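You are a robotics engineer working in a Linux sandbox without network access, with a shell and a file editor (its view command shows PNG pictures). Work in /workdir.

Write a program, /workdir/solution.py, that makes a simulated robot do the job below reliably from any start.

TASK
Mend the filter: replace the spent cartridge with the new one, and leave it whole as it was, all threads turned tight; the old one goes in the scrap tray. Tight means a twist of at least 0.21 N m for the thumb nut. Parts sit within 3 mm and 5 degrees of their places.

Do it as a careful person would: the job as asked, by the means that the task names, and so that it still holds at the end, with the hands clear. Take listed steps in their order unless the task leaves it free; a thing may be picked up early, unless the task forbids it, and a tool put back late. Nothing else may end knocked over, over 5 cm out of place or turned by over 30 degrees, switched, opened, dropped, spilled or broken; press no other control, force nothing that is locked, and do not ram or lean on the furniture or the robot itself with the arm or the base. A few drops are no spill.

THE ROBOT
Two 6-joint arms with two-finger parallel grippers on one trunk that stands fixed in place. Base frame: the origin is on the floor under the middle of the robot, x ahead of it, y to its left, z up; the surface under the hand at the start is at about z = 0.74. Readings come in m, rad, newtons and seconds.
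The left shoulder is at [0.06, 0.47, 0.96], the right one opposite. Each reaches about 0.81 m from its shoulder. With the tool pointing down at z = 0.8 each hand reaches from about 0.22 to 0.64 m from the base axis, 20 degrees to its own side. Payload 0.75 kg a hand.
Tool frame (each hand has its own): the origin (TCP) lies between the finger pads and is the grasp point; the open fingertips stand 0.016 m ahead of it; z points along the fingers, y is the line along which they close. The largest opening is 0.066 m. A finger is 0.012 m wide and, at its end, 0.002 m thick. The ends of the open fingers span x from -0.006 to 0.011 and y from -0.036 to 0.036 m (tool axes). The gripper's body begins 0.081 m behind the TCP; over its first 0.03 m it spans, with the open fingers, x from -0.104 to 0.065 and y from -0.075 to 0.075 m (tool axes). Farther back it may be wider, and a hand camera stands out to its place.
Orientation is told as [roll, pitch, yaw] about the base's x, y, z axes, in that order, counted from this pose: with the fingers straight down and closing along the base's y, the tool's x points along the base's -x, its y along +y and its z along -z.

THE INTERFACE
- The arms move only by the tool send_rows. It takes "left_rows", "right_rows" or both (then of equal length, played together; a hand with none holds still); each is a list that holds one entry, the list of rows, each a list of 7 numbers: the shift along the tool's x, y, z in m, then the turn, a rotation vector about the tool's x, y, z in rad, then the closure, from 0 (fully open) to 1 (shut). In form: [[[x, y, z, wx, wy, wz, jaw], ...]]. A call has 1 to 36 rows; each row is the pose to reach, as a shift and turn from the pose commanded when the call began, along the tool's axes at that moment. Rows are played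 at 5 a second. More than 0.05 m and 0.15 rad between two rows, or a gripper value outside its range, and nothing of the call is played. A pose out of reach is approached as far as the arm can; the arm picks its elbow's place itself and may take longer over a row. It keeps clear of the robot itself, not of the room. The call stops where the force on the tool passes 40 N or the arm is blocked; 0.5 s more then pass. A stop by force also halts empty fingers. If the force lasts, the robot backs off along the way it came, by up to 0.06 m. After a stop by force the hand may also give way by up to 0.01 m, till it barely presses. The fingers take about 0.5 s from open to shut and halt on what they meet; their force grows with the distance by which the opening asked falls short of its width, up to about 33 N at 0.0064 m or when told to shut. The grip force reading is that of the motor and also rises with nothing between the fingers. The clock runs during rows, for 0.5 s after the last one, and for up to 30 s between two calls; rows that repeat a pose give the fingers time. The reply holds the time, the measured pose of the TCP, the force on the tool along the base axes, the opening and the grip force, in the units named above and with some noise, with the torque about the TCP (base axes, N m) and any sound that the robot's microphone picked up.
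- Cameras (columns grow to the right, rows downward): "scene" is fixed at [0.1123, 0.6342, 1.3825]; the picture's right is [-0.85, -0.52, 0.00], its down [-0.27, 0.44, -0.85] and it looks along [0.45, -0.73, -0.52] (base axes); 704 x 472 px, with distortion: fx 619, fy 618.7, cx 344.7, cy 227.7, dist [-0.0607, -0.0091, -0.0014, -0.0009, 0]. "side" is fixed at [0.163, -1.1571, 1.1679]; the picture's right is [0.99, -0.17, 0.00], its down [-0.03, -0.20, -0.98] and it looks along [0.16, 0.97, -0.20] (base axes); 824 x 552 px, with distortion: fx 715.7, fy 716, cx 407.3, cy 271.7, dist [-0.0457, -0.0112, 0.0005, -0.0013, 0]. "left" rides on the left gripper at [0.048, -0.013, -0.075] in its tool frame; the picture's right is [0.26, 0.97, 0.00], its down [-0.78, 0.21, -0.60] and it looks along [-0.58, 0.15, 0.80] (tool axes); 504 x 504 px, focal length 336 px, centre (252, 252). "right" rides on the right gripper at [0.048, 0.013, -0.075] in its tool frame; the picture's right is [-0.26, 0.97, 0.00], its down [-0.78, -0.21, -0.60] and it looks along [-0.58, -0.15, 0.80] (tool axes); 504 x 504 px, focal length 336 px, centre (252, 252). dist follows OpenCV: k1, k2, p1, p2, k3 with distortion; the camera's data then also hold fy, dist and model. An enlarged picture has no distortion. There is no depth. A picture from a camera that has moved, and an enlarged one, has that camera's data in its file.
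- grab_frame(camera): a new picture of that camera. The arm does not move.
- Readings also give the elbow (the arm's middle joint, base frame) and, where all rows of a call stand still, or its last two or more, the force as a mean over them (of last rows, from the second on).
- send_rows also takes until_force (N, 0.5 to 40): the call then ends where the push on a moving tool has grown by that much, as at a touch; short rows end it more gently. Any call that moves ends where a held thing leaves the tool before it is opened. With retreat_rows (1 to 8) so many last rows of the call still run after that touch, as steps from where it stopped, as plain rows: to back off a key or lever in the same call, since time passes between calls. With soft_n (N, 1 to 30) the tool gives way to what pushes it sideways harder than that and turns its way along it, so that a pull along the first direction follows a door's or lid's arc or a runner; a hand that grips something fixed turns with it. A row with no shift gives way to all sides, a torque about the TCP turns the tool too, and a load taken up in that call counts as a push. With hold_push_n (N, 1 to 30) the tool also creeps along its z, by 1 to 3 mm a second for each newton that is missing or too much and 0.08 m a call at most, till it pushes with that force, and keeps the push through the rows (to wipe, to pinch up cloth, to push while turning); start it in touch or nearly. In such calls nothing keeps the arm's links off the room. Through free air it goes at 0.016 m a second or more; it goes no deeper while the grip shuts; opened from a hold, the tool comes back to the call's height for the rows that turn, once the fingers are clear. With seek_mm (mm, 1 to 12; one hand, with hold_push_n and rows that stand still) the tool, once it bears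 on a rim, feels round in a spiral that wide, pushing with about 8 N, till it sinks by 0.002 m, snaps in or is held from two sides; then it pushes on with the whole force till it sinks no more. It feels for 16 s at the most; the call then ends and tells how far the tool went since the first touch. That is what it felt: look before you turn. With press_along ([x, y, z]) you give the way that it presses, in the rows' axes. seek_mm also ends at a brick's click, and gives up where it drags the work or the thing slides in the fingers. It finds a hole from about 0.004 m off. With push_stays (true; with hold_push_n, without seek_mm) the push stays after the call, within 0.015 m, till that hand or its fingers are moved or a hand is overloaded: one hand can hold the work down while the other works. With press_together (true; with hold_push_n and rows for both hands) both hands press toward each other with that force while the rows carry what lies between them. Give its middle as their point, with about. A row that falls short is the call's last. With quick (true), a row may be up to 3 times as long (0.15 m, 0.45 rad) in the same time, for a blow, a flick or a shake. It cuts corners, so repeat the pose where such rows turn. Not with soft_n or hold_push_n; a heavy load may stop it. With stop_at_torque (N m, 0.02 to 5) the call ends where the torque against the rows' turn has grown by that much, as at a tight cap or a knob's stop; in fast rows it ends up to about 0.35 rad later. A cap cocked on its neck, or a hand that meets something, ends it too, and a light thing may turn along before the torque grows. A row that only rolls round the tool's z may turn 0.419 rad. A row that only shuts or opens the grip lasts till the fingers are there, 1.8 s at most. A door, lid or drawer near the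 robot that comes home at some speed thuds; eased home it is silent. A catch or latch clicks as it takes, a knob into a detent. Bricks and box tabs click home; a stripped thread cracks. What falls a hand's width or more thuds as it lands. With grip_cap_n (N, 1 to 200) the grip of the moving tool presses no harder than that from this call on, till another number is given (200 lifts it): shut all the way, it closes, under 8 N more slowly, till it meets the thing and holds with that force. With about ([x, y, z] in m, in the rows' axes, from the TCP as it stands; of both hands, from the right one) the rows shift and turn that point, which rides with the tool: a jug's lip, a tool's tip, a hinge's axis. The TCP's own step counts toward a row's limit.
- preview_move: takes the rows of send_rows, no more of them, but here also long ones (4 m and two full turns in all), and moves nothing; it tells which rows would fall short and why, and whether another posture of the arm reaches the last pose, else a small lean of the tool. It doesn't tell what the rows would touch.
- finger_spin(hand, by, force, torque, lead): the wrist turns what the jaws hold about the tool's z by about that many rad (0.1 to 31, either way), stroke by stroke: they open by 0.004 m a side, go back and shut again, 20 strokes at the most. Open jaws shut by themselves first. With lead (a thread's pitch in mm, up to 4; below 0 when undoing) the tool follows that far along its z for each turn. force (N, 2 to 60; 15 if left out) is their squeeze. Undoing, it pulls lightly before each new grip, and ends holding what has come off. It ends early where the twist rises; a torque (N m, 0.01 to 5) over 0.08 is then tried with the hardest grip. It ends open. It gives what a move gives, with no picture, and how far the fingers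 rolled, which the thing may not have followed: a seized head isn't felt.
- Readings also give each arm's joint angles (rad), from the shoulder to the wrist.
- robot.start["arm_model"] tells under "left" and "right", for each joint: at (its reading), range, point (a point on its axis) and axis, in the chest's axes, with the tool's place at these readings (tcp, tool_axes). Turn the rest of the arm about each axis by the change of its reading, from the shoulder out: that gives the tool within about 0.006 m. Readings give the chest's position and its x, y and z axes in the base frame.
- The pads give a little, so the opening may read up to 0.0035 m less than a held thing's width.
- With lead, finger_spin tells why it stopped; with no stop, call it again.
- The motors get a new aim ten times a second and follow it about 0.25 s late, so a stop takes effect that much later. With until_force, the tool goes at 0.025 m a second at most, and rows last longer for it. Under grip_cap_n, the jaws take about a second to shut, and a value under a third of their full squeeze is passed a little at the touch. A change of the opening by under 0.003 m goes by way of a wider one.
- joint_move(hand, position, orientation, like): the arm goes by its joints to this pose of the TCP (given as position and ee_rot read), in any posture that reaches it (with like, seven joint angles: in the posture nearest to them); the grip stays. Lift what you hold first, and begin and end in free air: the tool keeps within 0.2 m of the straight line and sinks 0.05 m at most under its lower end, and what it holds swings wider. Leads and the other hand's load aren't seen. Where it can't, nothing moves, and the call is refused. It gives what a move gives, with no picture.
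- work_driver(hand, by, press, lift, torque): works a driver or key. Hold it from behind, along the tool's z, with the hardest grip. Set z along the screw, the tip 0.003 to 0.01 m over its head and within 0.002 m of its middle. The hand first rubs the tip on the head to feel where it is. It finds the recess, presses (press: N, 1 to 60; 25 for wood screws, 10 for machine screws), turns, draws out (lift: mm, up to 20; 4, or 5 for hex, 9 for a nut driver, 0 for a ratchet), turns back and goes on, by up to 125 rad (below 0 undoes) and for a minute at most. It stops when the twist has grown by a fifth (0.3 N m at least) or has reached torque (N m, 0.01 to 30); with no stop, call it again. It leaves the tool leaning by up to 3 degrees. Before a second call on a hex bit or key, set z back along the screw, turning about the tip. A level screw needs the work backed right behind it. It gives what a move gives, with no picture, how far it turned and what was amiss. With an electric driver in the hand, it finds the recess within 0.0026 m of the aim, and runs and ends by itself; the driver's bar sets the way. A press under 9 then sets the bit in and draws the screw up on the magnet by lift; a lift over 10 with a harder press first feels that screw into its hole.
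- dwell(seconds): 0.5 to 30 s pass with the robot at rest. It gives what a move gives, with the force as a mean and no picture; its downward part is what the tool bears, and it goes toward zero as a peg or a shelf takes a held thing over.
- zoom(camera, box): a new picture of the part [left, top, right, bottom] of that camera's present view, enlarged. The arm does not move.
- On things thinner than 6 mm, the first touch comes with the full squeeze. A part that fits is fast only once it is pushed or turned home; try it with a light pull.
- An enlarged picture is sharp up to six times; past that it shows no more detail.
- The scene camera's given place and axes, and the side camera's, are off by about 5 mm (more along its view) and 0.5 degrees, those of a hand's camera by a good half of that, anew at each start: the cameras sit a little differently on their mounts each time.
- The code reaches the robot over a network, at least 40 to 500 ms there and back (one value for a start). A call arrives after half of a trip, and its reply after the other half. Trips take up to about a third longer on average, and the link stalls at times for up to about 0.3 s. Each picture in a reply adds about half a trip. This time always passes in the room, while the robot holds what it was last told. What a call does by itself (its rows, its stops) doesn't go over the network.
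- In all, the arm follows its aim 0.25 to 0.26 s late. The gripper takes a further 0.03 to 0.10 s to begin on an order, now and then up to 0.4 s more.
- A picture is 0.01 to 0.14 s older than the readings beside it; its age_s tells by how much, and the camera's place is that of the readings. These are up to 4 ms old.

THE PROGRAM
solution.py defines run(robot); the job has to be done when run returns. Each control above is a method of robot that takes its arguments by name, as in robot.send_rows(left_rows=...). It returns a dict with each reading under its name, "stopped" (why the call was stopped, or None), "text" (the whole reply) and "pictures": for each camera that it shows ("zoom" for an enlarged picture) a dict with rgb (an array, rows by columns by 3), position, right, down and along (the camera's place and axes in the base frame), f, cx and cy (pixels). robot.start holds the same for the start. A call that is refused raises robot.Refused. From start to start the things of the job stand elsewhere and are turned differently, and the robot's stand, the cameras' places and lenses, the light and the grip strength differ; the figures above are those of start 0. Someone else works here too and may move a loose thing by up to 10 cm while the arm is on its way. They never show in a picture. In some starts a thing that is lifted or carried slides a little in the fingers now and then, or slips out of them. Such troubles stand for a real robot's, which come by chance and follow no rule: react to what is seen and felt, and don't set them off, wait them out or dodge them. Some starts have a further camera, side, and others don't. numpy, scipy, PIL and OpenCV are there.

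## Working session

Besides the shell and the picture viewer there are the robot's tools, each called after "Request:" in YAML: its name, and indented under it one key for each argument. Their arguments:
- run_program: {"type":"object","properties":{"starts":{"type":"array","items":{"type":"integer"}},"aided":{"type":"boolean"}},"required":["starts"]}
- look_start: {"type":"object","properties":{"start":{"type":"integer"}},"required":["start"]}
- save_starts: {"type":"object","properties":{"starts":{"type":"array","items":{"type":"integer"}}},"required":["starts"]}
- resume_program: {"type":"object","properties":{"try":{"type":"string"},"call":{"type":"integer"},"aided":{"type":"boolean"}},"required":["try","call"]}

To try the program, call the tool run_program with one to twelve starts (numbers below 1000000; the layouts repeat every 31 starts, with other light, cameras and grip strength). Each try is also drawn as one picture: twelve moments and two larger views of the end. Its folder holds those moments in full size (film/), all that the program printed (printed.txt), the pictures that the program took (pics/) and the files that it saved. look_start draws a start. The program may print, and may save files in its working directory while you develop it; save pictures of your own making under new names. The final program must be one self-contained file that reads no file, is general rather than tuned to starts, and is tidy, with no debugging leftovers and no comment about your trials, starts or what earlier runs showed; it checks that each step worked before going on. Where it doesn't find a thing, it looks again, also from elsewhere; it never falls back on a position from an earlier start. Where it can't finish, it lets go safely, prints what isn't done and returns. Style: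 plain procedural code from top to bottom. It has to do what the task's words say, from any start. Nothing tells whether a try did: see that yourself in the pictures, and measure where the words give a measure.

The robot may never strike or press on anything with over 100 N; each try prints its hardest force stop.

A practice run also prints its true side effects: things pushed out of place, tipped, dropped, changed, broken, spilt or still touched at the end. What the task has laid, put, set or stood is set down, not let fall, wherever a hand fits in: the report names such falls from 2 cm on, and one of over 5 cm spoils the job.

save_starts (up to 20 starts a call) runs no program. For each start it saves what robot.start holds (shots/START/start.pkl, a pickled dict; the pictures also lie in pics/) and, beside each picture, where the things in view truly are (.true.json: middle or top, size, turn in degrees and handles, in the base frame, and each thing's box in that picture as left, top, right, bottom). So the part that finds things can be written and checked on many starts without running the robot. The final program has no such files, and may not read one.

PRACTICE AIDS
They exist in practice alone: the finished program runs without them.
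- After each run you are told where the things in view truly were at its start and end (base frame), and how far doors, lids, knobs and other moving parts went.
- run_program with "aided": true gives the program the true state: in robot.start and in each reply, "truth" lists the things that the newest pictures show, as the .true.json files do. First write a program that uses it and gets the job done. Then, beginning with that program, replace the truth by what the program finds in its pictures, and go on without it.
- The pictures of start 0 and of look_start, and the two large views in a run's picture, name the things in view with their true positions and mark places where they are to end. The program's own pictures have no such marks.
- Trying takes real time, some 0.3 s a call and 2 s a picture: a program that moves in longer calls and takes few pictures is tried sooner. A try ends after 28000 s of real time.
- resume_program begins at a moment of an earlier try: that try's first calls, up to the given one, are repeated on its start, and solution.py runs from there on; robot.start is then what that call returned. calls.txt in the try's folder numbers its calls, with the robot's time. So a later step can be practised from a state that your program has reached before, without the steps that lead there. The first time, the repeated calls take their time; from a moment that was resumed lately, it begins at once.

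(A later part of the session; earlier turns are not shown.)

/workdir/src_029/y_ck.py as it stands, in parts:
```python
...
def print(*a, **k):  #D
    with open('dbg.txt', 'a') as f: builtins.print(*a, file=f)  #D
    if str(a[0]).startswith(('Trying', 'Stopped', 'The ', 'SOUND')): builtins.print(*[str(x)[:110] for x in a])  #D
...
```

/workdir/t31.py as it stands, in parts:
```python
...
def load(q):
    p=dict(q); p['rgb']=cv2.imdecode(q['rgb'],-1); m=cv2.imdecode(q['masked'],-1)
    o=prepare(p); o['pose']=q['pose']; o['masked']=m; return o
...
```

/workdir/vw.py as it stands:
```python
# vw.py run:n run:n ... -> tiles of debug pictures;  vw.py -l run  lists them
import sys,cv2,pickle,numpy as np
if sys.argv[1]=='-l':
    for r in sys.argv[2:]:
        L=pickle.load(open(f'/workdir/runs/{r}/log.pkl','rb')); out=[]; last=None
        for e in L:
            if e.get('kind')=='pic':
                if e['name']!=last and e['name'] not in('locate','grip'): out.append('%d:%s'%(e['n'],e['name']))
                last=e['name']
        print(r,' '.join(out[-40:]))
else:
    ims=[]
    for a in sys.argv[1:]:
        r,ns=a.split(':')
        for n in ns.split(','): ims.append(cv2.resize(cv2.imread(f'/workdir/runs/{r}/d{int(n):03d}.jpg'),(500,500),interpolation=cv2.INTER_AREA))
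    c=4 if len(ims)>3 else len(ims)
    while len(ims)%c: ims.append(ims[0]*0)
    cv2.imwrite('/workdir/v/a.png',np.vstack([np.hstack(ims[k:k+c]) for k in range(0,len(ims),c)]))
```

Request:
run_program:
  starts: [80,81,82,83,84,85,86,87,88,204,205,210]
  aided: true

```text
start 80: the program ran to its end; ended at 739 s after 378 calls; force stops 0; side effects: none; picture: runs/031_start80/film.png
truly, at the start (base frame, m): new cartridge middle [0.281, 0.051, 0.787], turned 34.0 degrees; filter bell middle [0.383, -0.08, 0.822], turned -90.0 degrees; thumb nut middle [0.383, -0.08, 0.884], turned -90.0 degrees; spent cartridge middle [0.383, -0.08, 0.817], turned -90.0 degrees; scrap top [0.373, -0.295, 0.744], turned -90.0 degrees; scrap tray middle [0.373, -0.295, 0.754], turned -90.0 degrees; plunger knob middle [0.303, 0.275, 0.752], turned -90.0 degrees; locking collar middle [0.398, 0.275, 0.751], turned -90.0 degrees; spout middle [0.502, 0.287, 0.787], turned -90.0 degrees
truly, at the end (base frame, m): new cartridge middle [0.383, -0.08, 0.817], turned 17.0 degrees; filter bell middle [0.384, -0.08, 0.822], turned -90.0 degrees; thumb nut middle [0.383, -0.08, 0.884], turned -41.0 degrees; spent cartridge middle [0.376, -0.296, 0.791], turned -112.0 degrees; scrap top [0.373, -0.295, 0.744], turned -90.0 degrees; plunger knob middle [0.303, 0.275, 0.752], turned -90.0 degrees; plunger knob middle [0.303, 0.37, 0.752], turned -90.0 degrees; locking collar middle [0.398, 0.275, 0.751], turned -90.0 degrees; locking collar middle [0.398, 0.37, 0.751], turned -90.0 degrees; scrap tray middle [0.373, -0.295, 0.754], turned -90.0 degrees; spout middle [0.502, 0.343, 0.787], turned -90.0 degrees; spout middle [0.502, 0.287, 0.787], turned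 -90.0 degrees; spout holder middle [0.528, 0.315, 0.752], turned -90.0 degrees; shipping label middle [0.481, -0.642, 0.815], turned -90.0 degrees; cane sugar box middle [0.298, -0.662, 0.755], turned 3.0 degrees; label feeder middle [0.514, -0.642, 0.777], turned -90.0 degrees
Trying drops [('nut', 'carry', 2), ('nut', 'lift', 1)]
Trying again: forced drop of nut
SOUND thud 438.1
Trying again: forced drop of nut
The thumb nut was tightened with 0.37 N m.

start 81: the program ran to its end; ended at 181 s after 101 calls; force stops 0; side effects: none; picture: runs/031_start81/film.png
truly, at the start (base frame, m): new cartridge middle [0.332, 0.075, 0.787], turned 86.0 degrees; filter bell middle [0.383, -0.08, 0.822], turned -90.0 degrees; thumb nut middle [0.383, -0.08, 0.884], turned -90.0 degrees; spent cartridge middle [0.383, -0.08, 0.817], turned -90.0 degrees; scrap top [0.373, -0.295, 0.744], turned -90.0 degrees; scrap tray middle [0.373, -0.295, 0.754], turned -90.0 degrees; plunger knob middle [0.303, 0.275, 0.752], turned -90.0 degrees; shipping label middle [0.481, -0.642, 0.815], turned -90.0 degrees; locking collar middle [0.398, 0.275, 0.751], turned -90.0 degrees; leaflet middle [0.617, -0.075, 0.873], turned -91.0 degrees; label feeder middle [0.514, -0.642, 0.777], turned -90.0 degrees; spout middle [0.502, 0.287, 0.787], turned -90.0 degrees; plunger knob middle [0.303, 0.37, 0.752], turned -90.0 degrees
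truly, at the end (base frame, m): new cartridge middle [0.332, 0.075, 0.787], turned 86.0 degrees; filter bell middle [0.383, -0.08, 0.822], turned -90.0 degrees; thumb nut middle [0.214, -0.217, 0.75], turned 131.0 degrees; spent cartridge middle [0.383, -0.08, 0.817], turned -90.0 degrees; scrap top [0.373, -0.295, 0.744], turned -90.0 degrees; plunger knob middle [0.303, 0.275, 0.752], turned -90.0 degrees; plunger knob middle [0.303, 0.37, 0.752], turned -90.0 degrees; locking collar middle [0.398, 0.275, 0.751], turned -90.0 degrees; locking collar middle [0.398, 0.37, 0.751], turned -90.0 degrees; scrap tray middle [0.373, -0.295, 0.754], turned -90.0 degrees; spout middle [0.502, 0.343, 0.787], turned -90.0 degrees; spout middle [0.502, 0.287, 0.787], turned -90.0 degrees; spout holder middle [0.528, 0.315, 0.752], turned -90.0 degrees; shipping label middle [0.481, -0.642, 0.815], turned -90.0 degrees; cane sugar box middle [0.298, -0.662, 0.755], turned 3.0 degrees; leaflet middle [0.617, -0.075, 0.873], turned -91.0 degrees
Trying drops [('nut', 'carry', 1), ('nut', 'lift', 2)]
SOUND thud 133.1
Trying again: forced drop of nut
Stopped: no hand can get at the thumb nut. Not done: take the thumb nut off, take the bell off, put the spent

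start 82: the program ran to its end; ended at 799 s after 428 calls; force stops 0; side effects: none; picture: runs/031_start82/film.png
truly, at the start (base frame, m): new cartridge middle [0.299, 0.228, 0.787], turned -2.0 degrees; filter bell middle [0.433, 0.07, 0.822], turned -90.0 degrees; thumb nut middle [0.433, 0.07, 0.884], turned -90.0 degrees; spent cartridge middle [0.433, 0.07, 0.817], turned -90.0 degrees; scrap top [0.423, -0.145, 0.744], turned -90.0 degrees; scrap tray middle [0.423, -0.145, 0.754], turned -90.0 degrees; plunger knob middle [0.353, 0.425, 0.752], turned -90.0 degrees; locking collar middle [0.448, 0.425, 0.751], turned -90.0 degrees; leaflet middle [0.71, 0.009, 0.873], turned -75.0 degrees
truly, at the end (base frame, m): new cartridge middle [0.433, 0.07, 0.817], turned -3.0 degrees; filter bell middle [0.433, 0.07, 0.822], turned -90.0 degrees; thumb nut middle [0.433, 0.07, 0.884], turned 175.0 degrees; spent cartridge middle [0.428, -0.138, 0.791], turned -104.0 degrees; scrap top [0.423, -0.145, 0.744], turned -90.0 degrees; plunger knob middle [0.353, 0.425, 0.752], turned -90.0 degrees; locking collar middle [0.448, 0.425, 0.751], turned -90.0 degrees; cane sugar box middle [0.348, -0.512, 0.755], turned 3.0 degrees; shipping label middle [0.531, -0.492, 0.815], turned -90.0 degrees; scrap tray middle [0.423, -0.145, 0.754], turned -90.0 degrees; spout middle [0.552, 0.437, 0.787], turned -90.0 degrees; plunger knob middle [0.309, 0.538, 0.752], turned -96.0 degrees; locking collar middle [0.448, 0.52, 0.751], turned -90.0 degrees; spout middle [0.552, 0.493, 0.787], turned -90.0 degrees; label feeder middle [0.564, -0.492, 0.777], turned -90.0 degrees; drip coffee box middle [0.348, -0.607, 0.761], turned -2.0 degrees
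Trying drops [('nut', 'carry', 1), ('nut', 'lift', 2)]
SOUND thud 140.0
Trying again: forced drop of nut
Trying again: the thumb nut is not where it was
SOUND thud 541.3
Trying again: forced drop of nut
The thumb nut was tightened with 0.36 N m.

start 83: the program ran to its end; ended at 680 s after 364 calls; force stops 0; side effects: none; picture: runs/031_start83/film.png
truly, at the start (base frame, m): new cartridge middle [0.336, 0.043, 0.787], turned -139.0 degrees; filter bell middle [0.433, 0.12, 0.822], turned -90.0 degrees; thumb nut middle [0.433, 0.12, 0.884], turned -90.0 degrees; spent cartridge middle [0.433, 0.12, 0.817], turned -90.0 degrees; scrap top [0.423, -0.095, 0.744], turned -90.0 degrees; scrap tray middle [0.423, -0.095, 0.754], turned -90.0 degrees
truly, at the end (base frame, m): new cartridge middle [0.433, 0.121, 0.817], turned -123.0 degrees; filter bell middle [0.434, 0.12, 0.822], turned -90.0 degrees; thumb nut middle [0.433, 0.12, 0.884], turned -77.0 degrees; spent cartridge middle [0.427, -0.087, 0.791], turned -100.0 degrees; scrap top [0.423, -0.095, 0.744], turned -90.0 degrees; cane sugar box middle [0.348, -0.462, 0.755], turned 3.0 degrees; plunger knob middle [0.353, 0.475, 0.752], turned -90.0 degrees; shipping label middle [0.531, -0.442, 0.815], turned -90.0 degrees; drip coffee box middle [0.348, -0.557, 0.761], turned -2.0 degrees; label feeder middle [0.564, -0.442, 0.777], turned -90.0 degrees; scrap tray middle [0.423, -0.095, 0.754], turned -90.0 degrees; cocoa tin middle [0.468, -0.567, 0.76], turned -90.0 degrees
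truly, parts that move: brown carton left bottom flap turns from 90 (shut) to 0 (open) degrees: 0 at the start, 0 to 0 on the way, 0 at the end; brown carton left wall turns from 90 (shut) to 0 (open) degrees: 2 at the start, 2 to 2 on the way, 2 at the end
Trying drops [('nut', 'lift', 1), ('nut', 'lift', 2)]
Trying again: forced drop of nut
Trying again: stopped in row 11 (right hand): the held thing left the tool; the commanded pose is now the measured one
SOUND thud 472.3
Trying again: forced drop of nut
The thumb nut was tightened with 0.44 N m.

start 84: the program ran to its end; ended at 734 s after 451 calls; force stops 0; side effects: none; picture: runs/031_start84/film.png
truly, at the start (base frame, m): new cartridge middle [0.378, 0.058, 0.787], turned 73.0 degrees; filter bell middle [0.483, 0.07, 0.822], turned -90.0 degrees; thumb nut middle [0.483, 0.07, 0.884], turned -90.0 degrees; spent cartridge middle [0.483, 0.07, 0.817], turned -90.0 degrees; scrap top [0.473, -0.145, 0.744], turned -90.0 degrees; scrap tray middle [0.473, -0.145, 0.754], turned -90.0 degrees; plunger knob middle [0.403, 0.425, 0.752], turned -90.0 degrees; locking collar middle [0.498, 0.425, 0.751], turned -90.0 degrees; spout middle [0.602, 0.437, 0.787], turned -90.0 degrees; plunger knob middle [0.403, 0.52, 0.752], turned -90.0 degrees; locking collar middle [0.498, 0.52, 0.751], turned -90.0 degrees; spout middle [0.602, 0.493, 0.787], turned -90.0 degrees
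truly, at the end (base frame, m): new cartridge middle [0.483, 0.07, 0.817], turned 79.0 degrees; filter bell middle [0.484, 0.071, 0.822], turned -91.0 degrees; thumb nut middle [0.483, 0.07, 0.884], turned -84.0 degrees; spent cartridge middle [0.485, -0.141, 0.791], turned -111.0 degrees; scrap top [0.473, -0.145, 0.744], turned -90.0 degrees; plunger knob middle [0.403, 0.425, 0.752], turned -90.0 degrees; locking collar middle [0.498, 0.425, 0.751], turned -90.0 degrees; cane sugar box middle [0.398, -0.512, 0.755], turned 3.0 degrees; plunger knob middle [0.403, 0.52, 0.752], turned -90.0 degrees; scrap tray middle [0.473, -0.145, 0.754], turned -90.0 degrees; shipping label middle [0.581, -0.492, 0.815], turned -90.0 degrees; locking collar middle [0.498, 0.52, 0.751], turned -90.0 degrees; spout middle [0.602, 0.437, 0.787], turned -90.0 degrees; drip coffee box middle [0.398, -0.607, 0.761], turned -2.0 degrees; spout middle [0.602, 0.493, 0.787], turned -90.0 degrees; label feeder middle [0.614, -0.492, 0.777], turned -90.0 degrees
Trying drops [('nut', 'lift', 1), ('nut', 'lift', 2)]
Trying again: forced drop of nut
Trying again: stopped in row 9 (right hand): the held thing left the tool; the commanded pose is now the measured one
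Trying again: stopped in row 14 (right hand): the held thing left the tool; the commanded pose is now the measured one
Trying again: the filter bell is not where it was
SOUND thud 513.5
Trying again: forced drop of nut
The thumb nut was tightened with 0.42 N m.

start 85: the program ran to its end; ended at 784 s after 428 calls; force stops 0; side effects: none; picture: runs/031_start85/film.png
truly, at the start (base frame, m): new cartridge middle [0.454, 0.131, 0.787], turned -180.0 degrees; filter bell middle [0.433, -0.03, 0.822], turned -90.0 degrees; thumb nut middle [0.433, -0.03, 0.884], turned -90.0 degrees; spent cartridge middle [0.433, -0.03, 0.817], turned -90.0 degrees; scrap top [0.423, -0.245, 0.744], turned -90.0 degrees; scrap tray middle [0.423, -0.245, 0.754], turned -90.0 degrees; plunger knob middle [0.353, 0.325, 0.752], turned -90.0 degrees; locking collar middle [0.448, 0.325, 0.751], turned -90.0 degrees
truly, at the end (base frame, m): new cartridge middle [0.433, -0.029, 0.817], turned 166.0 degrees; filter bell middle [0.434, -0.03, 0.822], turned -56.0 degrees; thumb nut middle [0.433, -0.03, 0.884], turned -172.0 degrees; spent cartridge middle [0.423, -0.244, 0.791], turned -108.0 degrees; plunger knob middle [0.353, 0.325, 0.752], turned -90.0 degrees; plunger knob middle [0.353, 0.42, 0.752], turned -90.0 degrees; locking collar middle [0.448, 0.325, 0.751], turned -90.0 degrees; scrap tray middle [0.423, -0.245, 0.754], turned -90.0 degrees; locking collar middle [0.448, 0.42, 0.751], turned -90.0 degrees; spout middle [0.552, 0.337, 0.787], turned -90.0 degrees; spout middle [0.552, 0.393, 0.787], turned -90.0 degrees; spout holder middle [0.578, 0.365, 0.752], turned -90.0 degrees; shipping label middle [0.531, -0.592, 0.815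], turned -90.0 degrees; cane sugar box middle [0.348, -0.612, 0.755], turned 3.0 degrees; label feeder middle [0.564, -0.592, 0.777], turned -90.0 degrees
Trying drops [('nut', 'carry', 2), ('nut', 'lift', 1)]
Trying again: forced drop of nut
SOUND thud 419.6
Trying again: forced drop of nut
Trying again: the thumb nut is not where it was
The thumb nut was tightened with 0.36 N m.

start 86: the program ran to its end; ended at 547 s after 341 calls; force stops 0; side effects: none; picture: runs/031_start86/film.png
truly, at the start (base frame, m): new cartridge middle [0.338, 0.181, 0.787], turned -112.0 degrees; filter bell middle [0.383, -0.08, 0.822], turned -90.0 degrees; thumb nut middle [0.383, -0.08, 0.884], turned -90.0 degrees; spent cartridge middle [0.383, -0.08, 0.817], turned -90.0 degrees; scrap top [0.373, -0.295, 0.744], turned -90.0 degrees; scrap tray middle [0.373, -0.295, 0.754], turned -90.0 degrees; plunger knob middle [0.303, 0.275, 0.752], turned -90.0 degrees; locking collar middle [0.398, 0.275, 0.751], turned -90.0 degrees; spout middle [0.502, 0.287, 0.787], turned -90.0 degrees; plunger knob middle [0.303, 0.37, 0.752], turned -90.0 degrees; shipping label middle [0.481, -0.642, 0.815], turned -90.0 degrees; locking collar middle [0.398, 0.37, 0.751], turned -90.0 degrees; spout middle [0.502, 0.343, 0.787], turned -90.0 degrees
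truly, at the end (base frame, m): new cartridge middle [0.338, 0.181, 0.787], turned -112.0 degrees; filter bell middle [0.383, -0.08, 0.822], turned -90.0 degrees; thumb nut middle [0.337, -0.118, 0.754], turned 165.0 degrees; spent cartridge middle [0.383, -0.08, 0.817], turned -90.0 degrees; scrap top [0.373, -0.295, 0.744], turned -90.0 degrees; plunger knob middle [0.303, 0.275, 0.752], turned -90.0 degrees; plunger knob middle [0.303, 0.37, 0.752], turned -90.0 degrees; locking collar middle [0.398, 0.275, 0.751], turned -90.0 degrees; scrap tray middle [0.373, -0.295, 0.754], turned -90.0 degrees; locking collar middle [0.398, 0.37, 0.751], turned -90.0 degrees; spout middle [0.502, 0.343, 0.787], turned -90.0 degrees; spout middle [0.502, 0.287, 0.787], turned -90.0 degrees; spout holder middle [0.528, 0.315, 0.752], turned -90.0 degrees; shipping label middle [0.481, -0.642, 0.815], turned -90.0 degrees; cane sugar box middle [0.298, -0.662, 0.755], turned 3.0 degrees; label feeder middle [0.514, -0.642, 0.777], turned -90.0 degrees
Trying drops [('nut', 'carry', 1), ('nut', 'carry', 2)]
SOUND thud 140.1
Trying again: forced drop of nut
Trying again: the thumb nut is not where it was
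Trying again: the thumb nut is not where it was
Trying again: the thumb nut is not where it was
Trying again: the thumb nut is not where it was
Trying again: the thumb nut is not where it was
Trying again: the thumb nut is not where it was
Trying again: the thumb nut is not where it was
Stopped: it kept going wrong. Not done: take the thumb nut off, take the bell off, put the spent cartridge in

start 87: the program ran to its end; ended at 615 s after 335 calls; force stops 0; side effects: none; picture: runs/031_start87/film.png
truly, at the start (base frame, m): new cartridge middle [0.327, 0.166, 0.787], turned -62.0 degrees; filter bell middle [0.433, 0.02, 0.822], turned -90.0 degrees; thumb nut middle [0.433, 0.02, 0.884], turned -90.0 degrees; spent cartridge middle [0.433, 0.02, 0.817], turned -90.0 degrees; scrap top [0.423, -0.195, 0.744], turned -90.0 degrees; scrap tray middle [0.423, -0.195, 0.754], turned -90.0 degrees; plunger knob middle [0.353, 0.375, 0.752], turned -90.0 degrees; locking collar middle [0.448, 0.375, 0.751], turned -90.0 degrees; spout middle [0.552, 0.387, 0.787], turned -90.0 degrees; leaflet middle [0.635, -0.054, 0.873], turned -81.0 degrees; plunger knob middle [0.353, 0.47, 0.752], turned -90.0 degrees; spout middle [0.552, 0.443, 0.787], turned -90.0 degrees; locking collar middle [0.448, 0.47, 0.751], turned -90.0 degrees; spout holder middle [0.578, 0.415, 0.752], turned -90.0 degrees
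truly, at the end (base frame, m): new cartridge middle [0.433, 0.02, 0.817], turned -63.0 degrees; filter bell middle [0.433, 0.02, 0.822], turned -92.0 degrees; thumb nut middle [0.433, 0.02, 0.884], turned -77.0 degrees; spent cartridge middle [0.424, -0.191, 0.791], turned -106.0 degrees; scrap top [0.423, -0.195, 0.744], turned -90.0 degrees; plunger knob middle [0.353, 0.375, 0.752], turned -90.0 degrees; locking collar middle [0.448, 0.375, 0.751], turned -90.0 degrees; plunger knob middle [0.353, 0.47, 0.752], turned -90.0 degrees; scrap tray middle [0.423, -0.195, 0.754], turned -90.0 degrees; locking collar middle [0.448, 0.47, 0.751], turned -90.0 degrees; spout middle [0.552, 0.387, 0.787], turned -90.0 degrees; spout middle [0.552, 0.443, 0.787], turned -90.0 degrees; cane sugar box middle [0.348, -0.562, 0.755], turned 3.0 degrees; shipping label middle [0.531, -0.542, 0.815], turned -90.0 degrees; spout holder middle [0.578, 0.415, 0.752], turned -90.0 degrees; label feeder middle [0.564, -0.542, 0.777], turned -90.0 degrees
Trying drops [('nut', 'lift', 1), ('nut', 'lift', 2)]
Trying again: forced drop of nut
SOUND thud 416.3
Trying again: forced drop of nut
The thumb nut was tightened with 0.43 N m.

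start 88: the program ran to its end; ended at 750 s after 407 calls; force stops 0; side effects: none; picture: runs/031_start88/film.png
truly, at the start (base frame, m): new cartridge middle [0.335, 0.268, 0.787], turned -102.0 degrees; filter bell middle [0.433, 0.07, 0.822], turned -90.0 degrees; thumb nut middle [0.433, 0.07, 0.884], turned -90.0 degrees; spent cartridge middle [0.433, 0.07, 0.817], turned -90.0 degrees; scrap top [0.423, -0.145, 0.744], turned -90.0 degrees; scrap tray middle [0.423, -0.145, 0.754], turned -90.0 degrees; plunger knob middle [0.353, 0.425, 0.752], turned -90.0 degrees
truly, at the end (base frame, m): new cartridge middle [0.432, 0.07, 0.817], turned -109.0 degrees; filter bell middle [0.434, 0.069, 0.822], turned -89.0 degrees; thumb nut middle [0.433, 0.07, 0.884], turned 41.0 degrees; spent cartridge middle [0.427, -0.14, 0.791], turned -104.0 degrees; scrap top [0.423, -0.145, 0.744], turned -90.0 degrees; locking collar middle [0.448, 0.425, 0.751], turned -90.0 degrees; cane sugar box middle [0.348, -0.512, 0.755], turned 3.0 degrees; shipping label middle [0.531, -0.492, 0.815], turned -90.0 degrees; plunger knob middle [0.353, 0.52, 0.752], turned -90.0 degrees; scrap tray middle [0.423, -0.145, 0.754], turned -90.0 degrees; spout middle [0.552, 0.437, 0.787], turned -90.0 degrees; locking collar middle [0.448, 0.52, 0.751], turned -90.0 degrees; spout middle [0.552, 0.493, 0.787], turned -90.0 degrees; label feeder middle [0.564, -0.492, 0.777], turned -90.0 degrees; drip coffee box middle [0.348, -0.607, 0.761], turned -2.0 degrees; spout holder middle [0.578, 0.465, 0.752], turned -90.0 degrees
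Trying drops [('nut', 'carry', 1), ('nut', 'lift', 2)]
SOUND thud 146.4
Trying again: forced drop of nut
Trying again: stopped in row 10 (left hand): the held thing left the tool; the commanded pose is now the measured one
Trying again: stopped in row 14 (left hand): the held thing left the tool; the commanded pose is now the measured one
Trying again: forced drop of nut
The thumb nut was tightened with 0.41 N m.

start 204: the program ran to its end; ended at 630 s after 360 calls; force stops 0; side effects: none; picture: runs/031_start204/film.png
truly, at the start (base frame, m): new cartridge middle [0.281, 0.051, 0.787], turned 34.0 degrees; filter bell middle [0.383, -0.08, 0.822], turned -90.0 degrees; thumb nut middle [0.383, -0.08, 0.884], turned -90.0 degrees; spent cartridge middle [0.383, -0.08, 0.817], turned -90.0 degrees; scrap top [0.373, -0.295, 0.744], turned -90.0 degrees; scrap tray middle [0.373, -0.295, 0.754], turned -90.0 degrees; plunger knob middle [0.303, 0.275, 0.752], turned -90.0 degrees; locking collar middle [0.398, 0.275, 0.751], turned -90.0 degrees; spout middle [0.502, 0.287, 0.787], turned -90.0 degrees
truly, at the end (base frame, m): new cartridge middle [0.383, -0.08, 0.817], turned 16.0 degrees; filter bell middle [0.383, -0.081, 0.822], turned -89.0 degrees; thumb nut middle [0.383, -0.08, 0.884], turned -67.0 degrees; spent cartridge middle [0.374, -0.296, 0.791], turned -112.0 degrees; scrap top [0.373, -0.295, 0.744], turned -90.0 degrees; plunger knob middle [0.303, 0.37, 0.752], turned -90.0 degrees; plunger knob middle [0.303, 0.275, 0.752], turned -90.0 degrees; scrap tray middle [0.373, -0.295, 0.754], turned -90.0 degrees; locking collar middle [0.398, 0.37, 0.751], turned -90.0 degrees; locking collar middle [0.398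, 0.275, 0.751], turned -90.0 degrees; spout middle [0.502, 0.343, 0.787], turned -90.0 degrees; spout middle [0.502, 0.287, 0.787], turned -90.0 degrees; spout holder middle [0.528, 0.315, 0.752], turned -90.0 degrees; shipping label middle [0.481, -0.642, 0.815], turned -90.0 degrees; cane sugar box middle [0.298, -0.662, 0.755], turned 3.0 degrees; label feeder middle [0.514, -0.642, 0.777], turned -90.0 degrees
Trying drops [('nut', 'carry', 1), ('nut', 'carry', 2)]
SOUND thud 125.7
Trying again: forced drop of nut
SOUND thud 413.3
Trying again: forced drop of nut
The thumb nut was tightened with 0.40 N m.

start 205: the program ran to its end; ended at 928 s after 519 calls; force stops 0; side effects: none; picture: runs/031_start205/film.png
truly, at the start (base frame, m): new cartridge middle [0.332, 0.075, 0.787], turned 86.0 degrees; filter bell middle [0.383, -0.08, 0.822], turned -90.0 degrees; thumb nut middle [0.383, -0.08, 0.884], turned -90.0 degrees; spent cartridge middle [0.383, -0.08, 0.817], turned -90.0 degrees; scrap top [0.373, -0.295, 0.744], turned -90.0 degrees; plunger knob middle [0.303, 0.275, 0.752], turned -90.0 degrees; locking collar middle [0.398, 0.275, 0.751], turned -90.0 degrees; leaflet middle [0.617, -0.075, 0.873], turned -91.0 degrees; scrap tray middle [0.373, -0.295, 0.754], turned -90.0 degrees; spout middle [0.502, 0.287, 0.787], turned -90.0 degrees; plunger knob middle [0.303, 0.37, 0.752], turned -90.0 degrees; spout middle [0.502, 0.343, 0.787], turned -90.0 degrees
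truly, at the end (base frame, m): new cartridge middle [0.383, -0.08, 0.817], turned 73.0 degrees; filter bell middle [0.383, -0.081, 0.822], turned -88.0 degrees; thumb nut middle [0.383, -0.08, 0.884], turned -59.0 degrees; spent cartridge middle [0.373, -0.298, 0.791], turned -112.0 degrees; scrap top [0.373, -0.295, 0.744], turned -90.0 degrees; plunger knob middle [0.303, 0.37, 0.752], turned -90.0 degrees; plunger knob middle [0.303, 0.275, 0.752], turned -90.0 degrees; scrap tray middle [0.373, -0.295, 0.754], turned -90.0 degrees; locking collar middle [0.398, 0.37, 0.751], turned -90.0 degrees; locking collar middle [0.398, 0.275, 0.751], turned -90.0 degrees; spout middle [0.502, 0.343, 0.787], turned -90.0 degrees; spout middle [0.502, 0.287, 0.787], turned -90.0 degrees; spout holder middle [0.528, 0.315, 0.752], turned -90.0 degrees; shipping label middle [0.481, -0.642, 0.815], turned -90.0 degrees; cane sugar box middle [0.298, -0.662, 0.755], turned 3.0 degrees; leaflet middle [0.617, -0.075, 0.873], turned -91.0 degrees
Trying drops [('nut', 'carry', 1), ('nut', 'lift', 2)]
SOUND thud 132.2
Trying again: forced drop of nut
Trying again: forced drop of nut
Trying again: the thumb nut is not where it was
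Trying again: the thumb nut is not as it was put
The thumb nut was tightened with 0.35 N m.

start 210: the program ran to its end; ended at 632 s after 341 calls; force stops 0; side effects: none; picture: runs/031_start210/film.png
truly, at the start (base frame, m): new cartridge middle [0.338, 0.181, 0.787], turned -112.0 degrees; filter bell middle [0.383, -0.08, 0.822], turned -90.0 degrees; thumb nut middle [0.383, -0.08, 0.884], turned -90.0 degrees; spent cartridge middle [0.383, -0.08, 0.817], turned -90.0 degrees; scrap top [0.373, -0.295, 0.744], turned -90.0 degrees; plunger knob middle [0.303, 0.275, 0.752], turned -90.0 degrees; scrap tray middle [0.373, -0.295, 0.754], turned -90.0 degrees; locking collar middle [0.398, 0.275, 0.751], turned -90.0 degrees; spout middle [0.502, 0.287, 0.787], turned -90.0 degrees; plunger knob middle [0.303, 0.37, 0.752], turned -90.0 degrees; locking collar middle [0.398, 0.37, 0.751], turned -90.0 degrees
truly, at the end (base frame, m): new cartridge middle [0.383, -0.081, 0.817], turned -90.0 degrees; filter bell middle [0.383, -0.079, 0.822], turned -89.0 degrees; thumb nut middle [0.383, -0.08, 0.884], turned -125.0 degrees; spent cartridge middle [0.372, -0.292, 0.791], turned -111.0 degrees; scrap top [0.373, -0.295, 0.744], turned -90.0 degrees; plunger knob middle [0.303, 0.37, 0.752], turned -90.0 degrees; plunger knob middle [0.303, 0.275, 0.752], turned -90.0 degrees; locking collar middle [0.398, 0.37, 0.751], turned -90.0 degrees; scrap tray middle [0.373, -0.295, 0.754], turned -90.0 degrees; locking collar middle [0.398, 0.275, 0.751], turned -90.0 degrees; spout middle [0.502, 0.343, 0.787], turned -90.0 degrees; spout middle [0.502, 0.287, 0.787], turned -90.0 degrees; spout holder middle [0.528, 0.315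, 0.752], turned -90.0 degrees; shipping label middle [0.481, -0.642, 0.815], turned -90.0 degrees; cane sugar box middle [0.298, -0.662, 0.755], turned 3.0 degrees
Trying drops [('nut', 'lift', 1), ('nut', 'lift', 2)]
Trying again: forced drop of nut
Trying again: the thumb nut is not where it was
SOUND thud 441.4
Trying again: forced drop of nut
The thumb nut was tightened with 0.34 N m.
```

```bash
cd /workdir && export OPENBLAS_NUM_THREADS=1 && python3 vw.py -l 031_start86 031_start81 031_start82 | cut -c1-600; grep -v -e swing -e 'candidate new' -e 'see new' -e truth runs/031_start86/dbg.txt | awk '/forced drop/{f=1} f' | head -40 | cut -c1-170; python3 - <<'E'
import pickle,numpy as np
L=pickle.load(open('runs/031_start82/log.pkl','rb'))
M=[e for e in L if e.get('kind')=='move' and e['hand']=='left']
d=[(round(np.linalg.norm(e['tcp'][:3,3]-[0.353,0.52,0.752]),3),e['t']) for e in M]; print(sorted(d)[:3])
E
grep -v -e swing -e 'candidate new' -e 'see new' -e truth runs/031_start81/dbg.txt | tail -6 | cut -c1-170
```

```text
031_start86 20:survey 24:examine 25:survey 29:nut 31:mishap 33:on rod? 34:survey 38:examine 39:survey 43:nut 44:mishap 46:on rod? 47:survey 51:examine 52:survey 56:nut 59:mishap 61:on rod? 62:survey 66:examine 67:survey 71:nut 74:mishap 76:on rod? 77:survey 81:examine 82:survey 86:nut 89:mishap 91:on rod? 92:survey 96:examine 97:survey 101:nut 104:mishap 106:on rod? 107:survey 111:examine 112:survey 116:nut
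031_start81 3:survey 8:survey 17:mishap 19:on rod? 20:survey 27:examine
031_start82 3:survey 8:survey 17:mishap 19:on rod? 20:survey 24:examine 25:survey 29:nut 32:mishap 34:on rod? 35:survey 39:examine 40:survey 44:nut 50:left nut 52:examine 53:survey 57:bell 63:left bell 64:survey 68:spent 74:left spent 75:survey 79:new 86:left new 88:bell 96:left bell 97:survey 101:nut 104:mishap 106:on rod? 107:survey 111:examine 112:survey 116:nut 122:left nut 124:examine 126:nut 132:left nut
Trying again: forced drop of nut
  hand right fix [-0.5, -0.9, 0.7, -0.6, 1.1, 2.6] match 0.53 381
  on top []
  candidate nut [336.7, -106.7, 740.0] 1.0
  posture [(62, 0.0, 0.67), (30, 0.61, 0.54), (29, 0.28, 0.5), (28, 0.6, 0.52)]
  candidate nut [507.5, 270.0, 740.0] 0.76
  candidate nut [377.5, 355.0, 740.0] 0.71
  candidate nut [445.0, 440.0, 740.0] 0.68
grip nut right cost 4.23 tilt 0.60 roll -0.63 lean 0.00 [-43.5, -35.9, 10.5]
  hand right fix [-2.3, -1.5, 0.7, 2.8, -1.4, 3.1] match 0.54 403
  posture [(17, 0.0, 0.45)]
      TRUE nut [-46.0, -38.0, 14.0] yaw 165.0 tilt 0 mine-true [-2.4, -3.0, 1.3] t 165.2
grip nut right cost 2.69 tilt 0.75 roll -0.00 lean 0.00 [-48.4, -41.0, 15.3]
  hand right fix [-0.6, -0.6, -0.1, 1.8, -1.9, 2.1] match 0.54 403
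  step [0.0, 0.0, 0.0]
  see nut [1.0, -0.0, 1.0, 1.6, 0.7] match 0.36 128 lean 0.00 low 0.006
  see nut [0.0, -0.2, 0.1, 1.6, -0.4] match 0.35 128 lean 0.00 low 0.006
Trying again: the thumb nut is not where it was
  hand right fix [3.3, 1.3, -0.3, -4.5, -0.3, -5.9] match 0.52 391
  on top []
  candidate nut [336.7, -106.7, 740.0] 1.0
  posture [(64, 0.0, 0.69), (31, 0.61, 0.55), (27, 1.28, 0.47), (27, 3.14, 0.44)]
  candidate nut [512.5, 270.0, 740.0] 0.72
  candidate nut [380.0, 355.0, 740.0] 0.71
  candidate nut [445.0, 445.0, 740.0] 0.7
grip nut right cost 4.23 tilt 0.60 roll -0.63 lean 0.00 [-43.5, -35.9, 10.5]
  hand right fix [-2.0, -1.3, 0.5, 1.7, -0.5, 3.3] match 0.54 407
  posture [(20, 0.0, 0.46)]
      TRUE nut [-46.0, -38.0, 14.0] yaw 165.0 tilt 0 mine-true [-2.4, -3.0, 1.3] t 218.2
grip nut right cost 2.69 tilt 0.75 roll -0.00 lean 0.00 [-48.4, -41.0, 15.3]
  hand right fix [-0.7, -0.5, -0.3, 1.9, -1.0, 0.8] match 0.54 406
  step [0.0, 0.0, 0.0]
  see nut [1.4, 0.0, 1.0, 2.8, -0.1] match 0.36 128 lean 0.00 low 0.006
Trying again: the thumb nut is not where it was
  hand right fix [3.4, 1.0, -0.0, -5.0, -0.4, -5.2] match 0.53 390
  on top []
  candidate nut [336.7, -106.7, 740.0] 1.0
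  posture [(60, 0.0, 0.66), (33, 0.6, 0.55), (31, 0.25, 0.51), (27, 0.6, 0.51)]
  candidate nut [511.7, 270.0, 740.0] 0.72
  candidate nut [382.5, 355.0, 740.0] 0.72
[(np.float64(0.025), 202.8), (np.float64(0.026), 206.5), (np.float64(0.027), 204.5)]
grip nut left cost 2.25 tilt 0.30 roll -0.00 lean 0.00 [121.8, 430.3, 10.5]
  hand left fix [-1.0, -0.1, 0.5, -3.4, 4.4, 1.1] match 0.54 400
  posture [(15, 1.54, 0.4), (13, 1.53, 0.42)]
      TRUE nut [-169.0, -137.0, 10.0] yaw 131.0 tilt 0 mine-true [295.5, 572.6, 3.3] t 172.0
grip nut left cost 114.32 tilt 0.94 roll -1.45 lean 1.54 [126.5, 435.6, 13.3]
Stopped: no hand can get at the thumb nut. Not done: take the thumb nut off, take the bell off, put the spent cartridge in the scrap tray, fit the new cartridge, put the 
```

```bash
cd /workdir && export OPENBLAS_NUM_THREADS=1 && python3 vw.py 031_start82:20,21,24,31 031_start81:20,21,27 031_start86:29; grep -v -e swing -e 'candidate new' -e 'see new' -e 'hand .* fix' runs/031_start82/dbg.txt | awk '/forced drop/{f=1} f' | head -42 | cut -c1-230;  grep -v -e swing -e 'candidate new' -e 'see new' runs/031_start81/dbg.txt | awk '/forced drop/{f=1} f' | head -24 | cut -c1-130
```

```text
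Trying again: forced drop of nut
   truth [('new cartridge', [0.299, 0.228, 0.787], 0), ('filter bell', [0.433, 0.07, 0.822], 0), ('thumb nut', [0.384, 0.464, 0.758], 84), ('spent cartridge', [0.433, 0.07, 0.817], 0), ('scrap tray', [0.423, -0.145, 0.754], 0)]
  on top []
  candidate nut [365.0, 497.5, 740.0] 0.91
  posture [(51, 1.59, 0.59), (51, 1.59, 0.59), (30, 0.61, 0.5), (17, 0.57, 0.44)]
  candidate nut [365.0, 500.0, 740.0] 0.82
  posture [(42, 1.58, 0.55), (20, 1.45, 0.39), (9, 0.42, 0.39)]
grip nut left cost 0.26 tilt 0.00 roll -0.63 lean 0.00 [-57.7, 426.8, 10.5]
  posture [(48, 1.57, 0.56), (48, 1.57, 0.56)]
      TRUE nut [-55.0, 426.0, 15.0] yaw 106.0 tilt 90 mine-true [0.5, 0.3, -0.3] t 167.8
grip nut left cost 10.50 tilt 1.57 roll -2.94 lean 1.57 [-54.5, 426.3, 14.7]
  step [0.0, -0.0, 0.0]
  see nut [-2.3, 2.4, 0.8, -2.1, 6.9] match 0.48 224 lean 1.57 low -0.001
  see nut [0.3, -0.1, -0.3, 0.1, -0.4] match 0.48 227 lean 1.57 low -0.001
  see nut [3.8, -0.2, -2.8, -51.9, 179.1] match 0.11 222 lean 1.38 low -0.002
Trying again: the thumb nut is not where it was
   truth [('new cartridge', [0.299, 0.228, 0.787], 0), ('filter bell', [0.433, 0.07, 0.822], 0), ('thumb nut', [0.385, 0.489, 0.755], 90), ('spent cartridge', [0.433, 0.07, 0.817], 0), ('scrap tray', [0.423, -0.145, 0.754], 0)]
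  on top []
  candidate nut [371.7, 491.7, 740.0] 0.88
  posture [(56, 1.59, 0.62), (32, 0.61, 0.52), (31, 0.6, 0.52), (24, 1.55, 0.43)]
  candidate nut [300.0, 537.5, 740.0] 0.84
  posture [(8, 0.0, 0.41), (5, 0.76, 0.38)]
  candidate nut [372.5, 490.0, 740.0] 0.75
  candidate nut [297.5, 535.0, 740.0] 0.56
grip nut left cost 0.10 tilt 0.00 roll -0.00 lean 0.00 [-51.0, 420.9, 10.5]
  posture [(54, 1.58, 0.59), (53, 1.58, 0.59)]
      TRUE nut [-48.0, 419.0, 15.0] yaw 107.0 tilt 90 mine-true [0.9, -0.4, -0.2] t 237.5
grip nut left cost 4.62 tilt 1.58 roll -2.92 lean 1.58 [-47.1, 418.6, 14.8]
  step [0.0, -0.0, 0.0]
  see nut [-2.4, 2.3, 0.1, -3.4, 11.0] match 0.49 225 lean 1.57 low -0.001
  see nut [0.0, 0.0, 0.0, 0.0, -0.1] match 0.49 225 lean 1.57 low -0.001
  see nut [-0.4, 0.0, 0.4, 2.3, -7.4] match 0.42 222 lean 1.57 low -0.001
      TRUE nut [-48.0, 419.0, 15.0] yaw 108.0 tilt 90 mine-true [-2.0, 2.4, 0.4] t 275.4
  grip nut [0.5, 0.3, 0.6, 17.6, -11.2] match 0.40 148 w 0.0287 tilt 1.57
      TRUE nut [-53.0, 418.0, 184.0] yaw -89.0 tilt 92 mine-true [-1.7, 2.4, 0.3] t 281.4
spot nut [-12.7, 199.3, 0.0] margins [50.8, 123.1, 500.7, 27.7, 129.7, 342.6, 54.3] merit 0.025 roll 0.0 trouble 0.02
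  grip nut [-0.9, 0.1, -0.4, 13.6, 12.5] match 0.52 148 w 0.0287 tilt 1.59
      TRUE nut [-11.0, 197.0, 183.0] yaw -122.0 tilt 92 mine-true [-2.4, 2.3, 1.1] t 285.9
  ground table 193 1.0
  grip nut [0.5, -0.1, -0.0, 5.8, -0.5] match 0.50 147 w 0.0287 tilt 1.58
      TRUE nut [-12.0, 197.0, 41.0] yaw -122.0 tilt 91 mine-true [-1.6, 2.5, 0.2] t 289.4
  down [-9.5, 5.6, 15.2] low -0.0010 [-3.    1.9   3.2  -0.11 -0.08 -0.02]
Trying again: forced drop of nut
   truth [('new cartridge', [0.332, 0.075, 0.787], 0), ('filter bell', [0.383, -0.08, 0.822], 0), ('thumb nut', [0.214, -0.217, 0.
  hand right fix [-1.1, -0.5, 1.0, -2.4, -1.2, -2.7] match 0.59 296
  on top []
  candidate nut [517.5, 260.0, 740.0] 0.71
  candidate nut [382.5, 345.0, 740.0] 0.71
  candidate nut [395.0, 245.0, 740.0] 0.7
  candidate nut [457.5, 435.0, 740.0] 0.67
  candidate nut [215.0, -220.0, 740.0] 0.69
  candidate nut [625.0, 150.0, 740.0] 0.68
  candidate nut [500.0, 342.5, 740.0] 0.77
  candidate nut [370.0, 360.0, 740.0] 0.62
  candidate nut [412.5, -202.5, 740.0] 0.61
  candidate nut [360.0, -20.0, 740.0] 0.58
  candidate nut [500.0, 323.8, 740.0] 0.73
  candidate nut [500.0, 285.0, 740.0] 0.55
  candidate nut [370.0, 360.0, 740.0] 0.54
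  candidate nut [365.0, 280.0, 740.0] 0.52
  candidate nut [505.0, 355.0, 740.0] 0.92
  posture [(42, 1.66, 0.52), (14, 0.56, 0.39), (13, 1.55, 0.39)]
  candidate nut [500.0, 305.0, 740.0] 0.69
  candidate nut [370.0, 267.5, 740.0] 0.52
  candidate nut [370.0, 360.0, 740.0] 0.52
grip nut left cost 2.25 tilt 0.30 roll -0.00 lean 0.00 [121.8, 430.3, 10.5]
```

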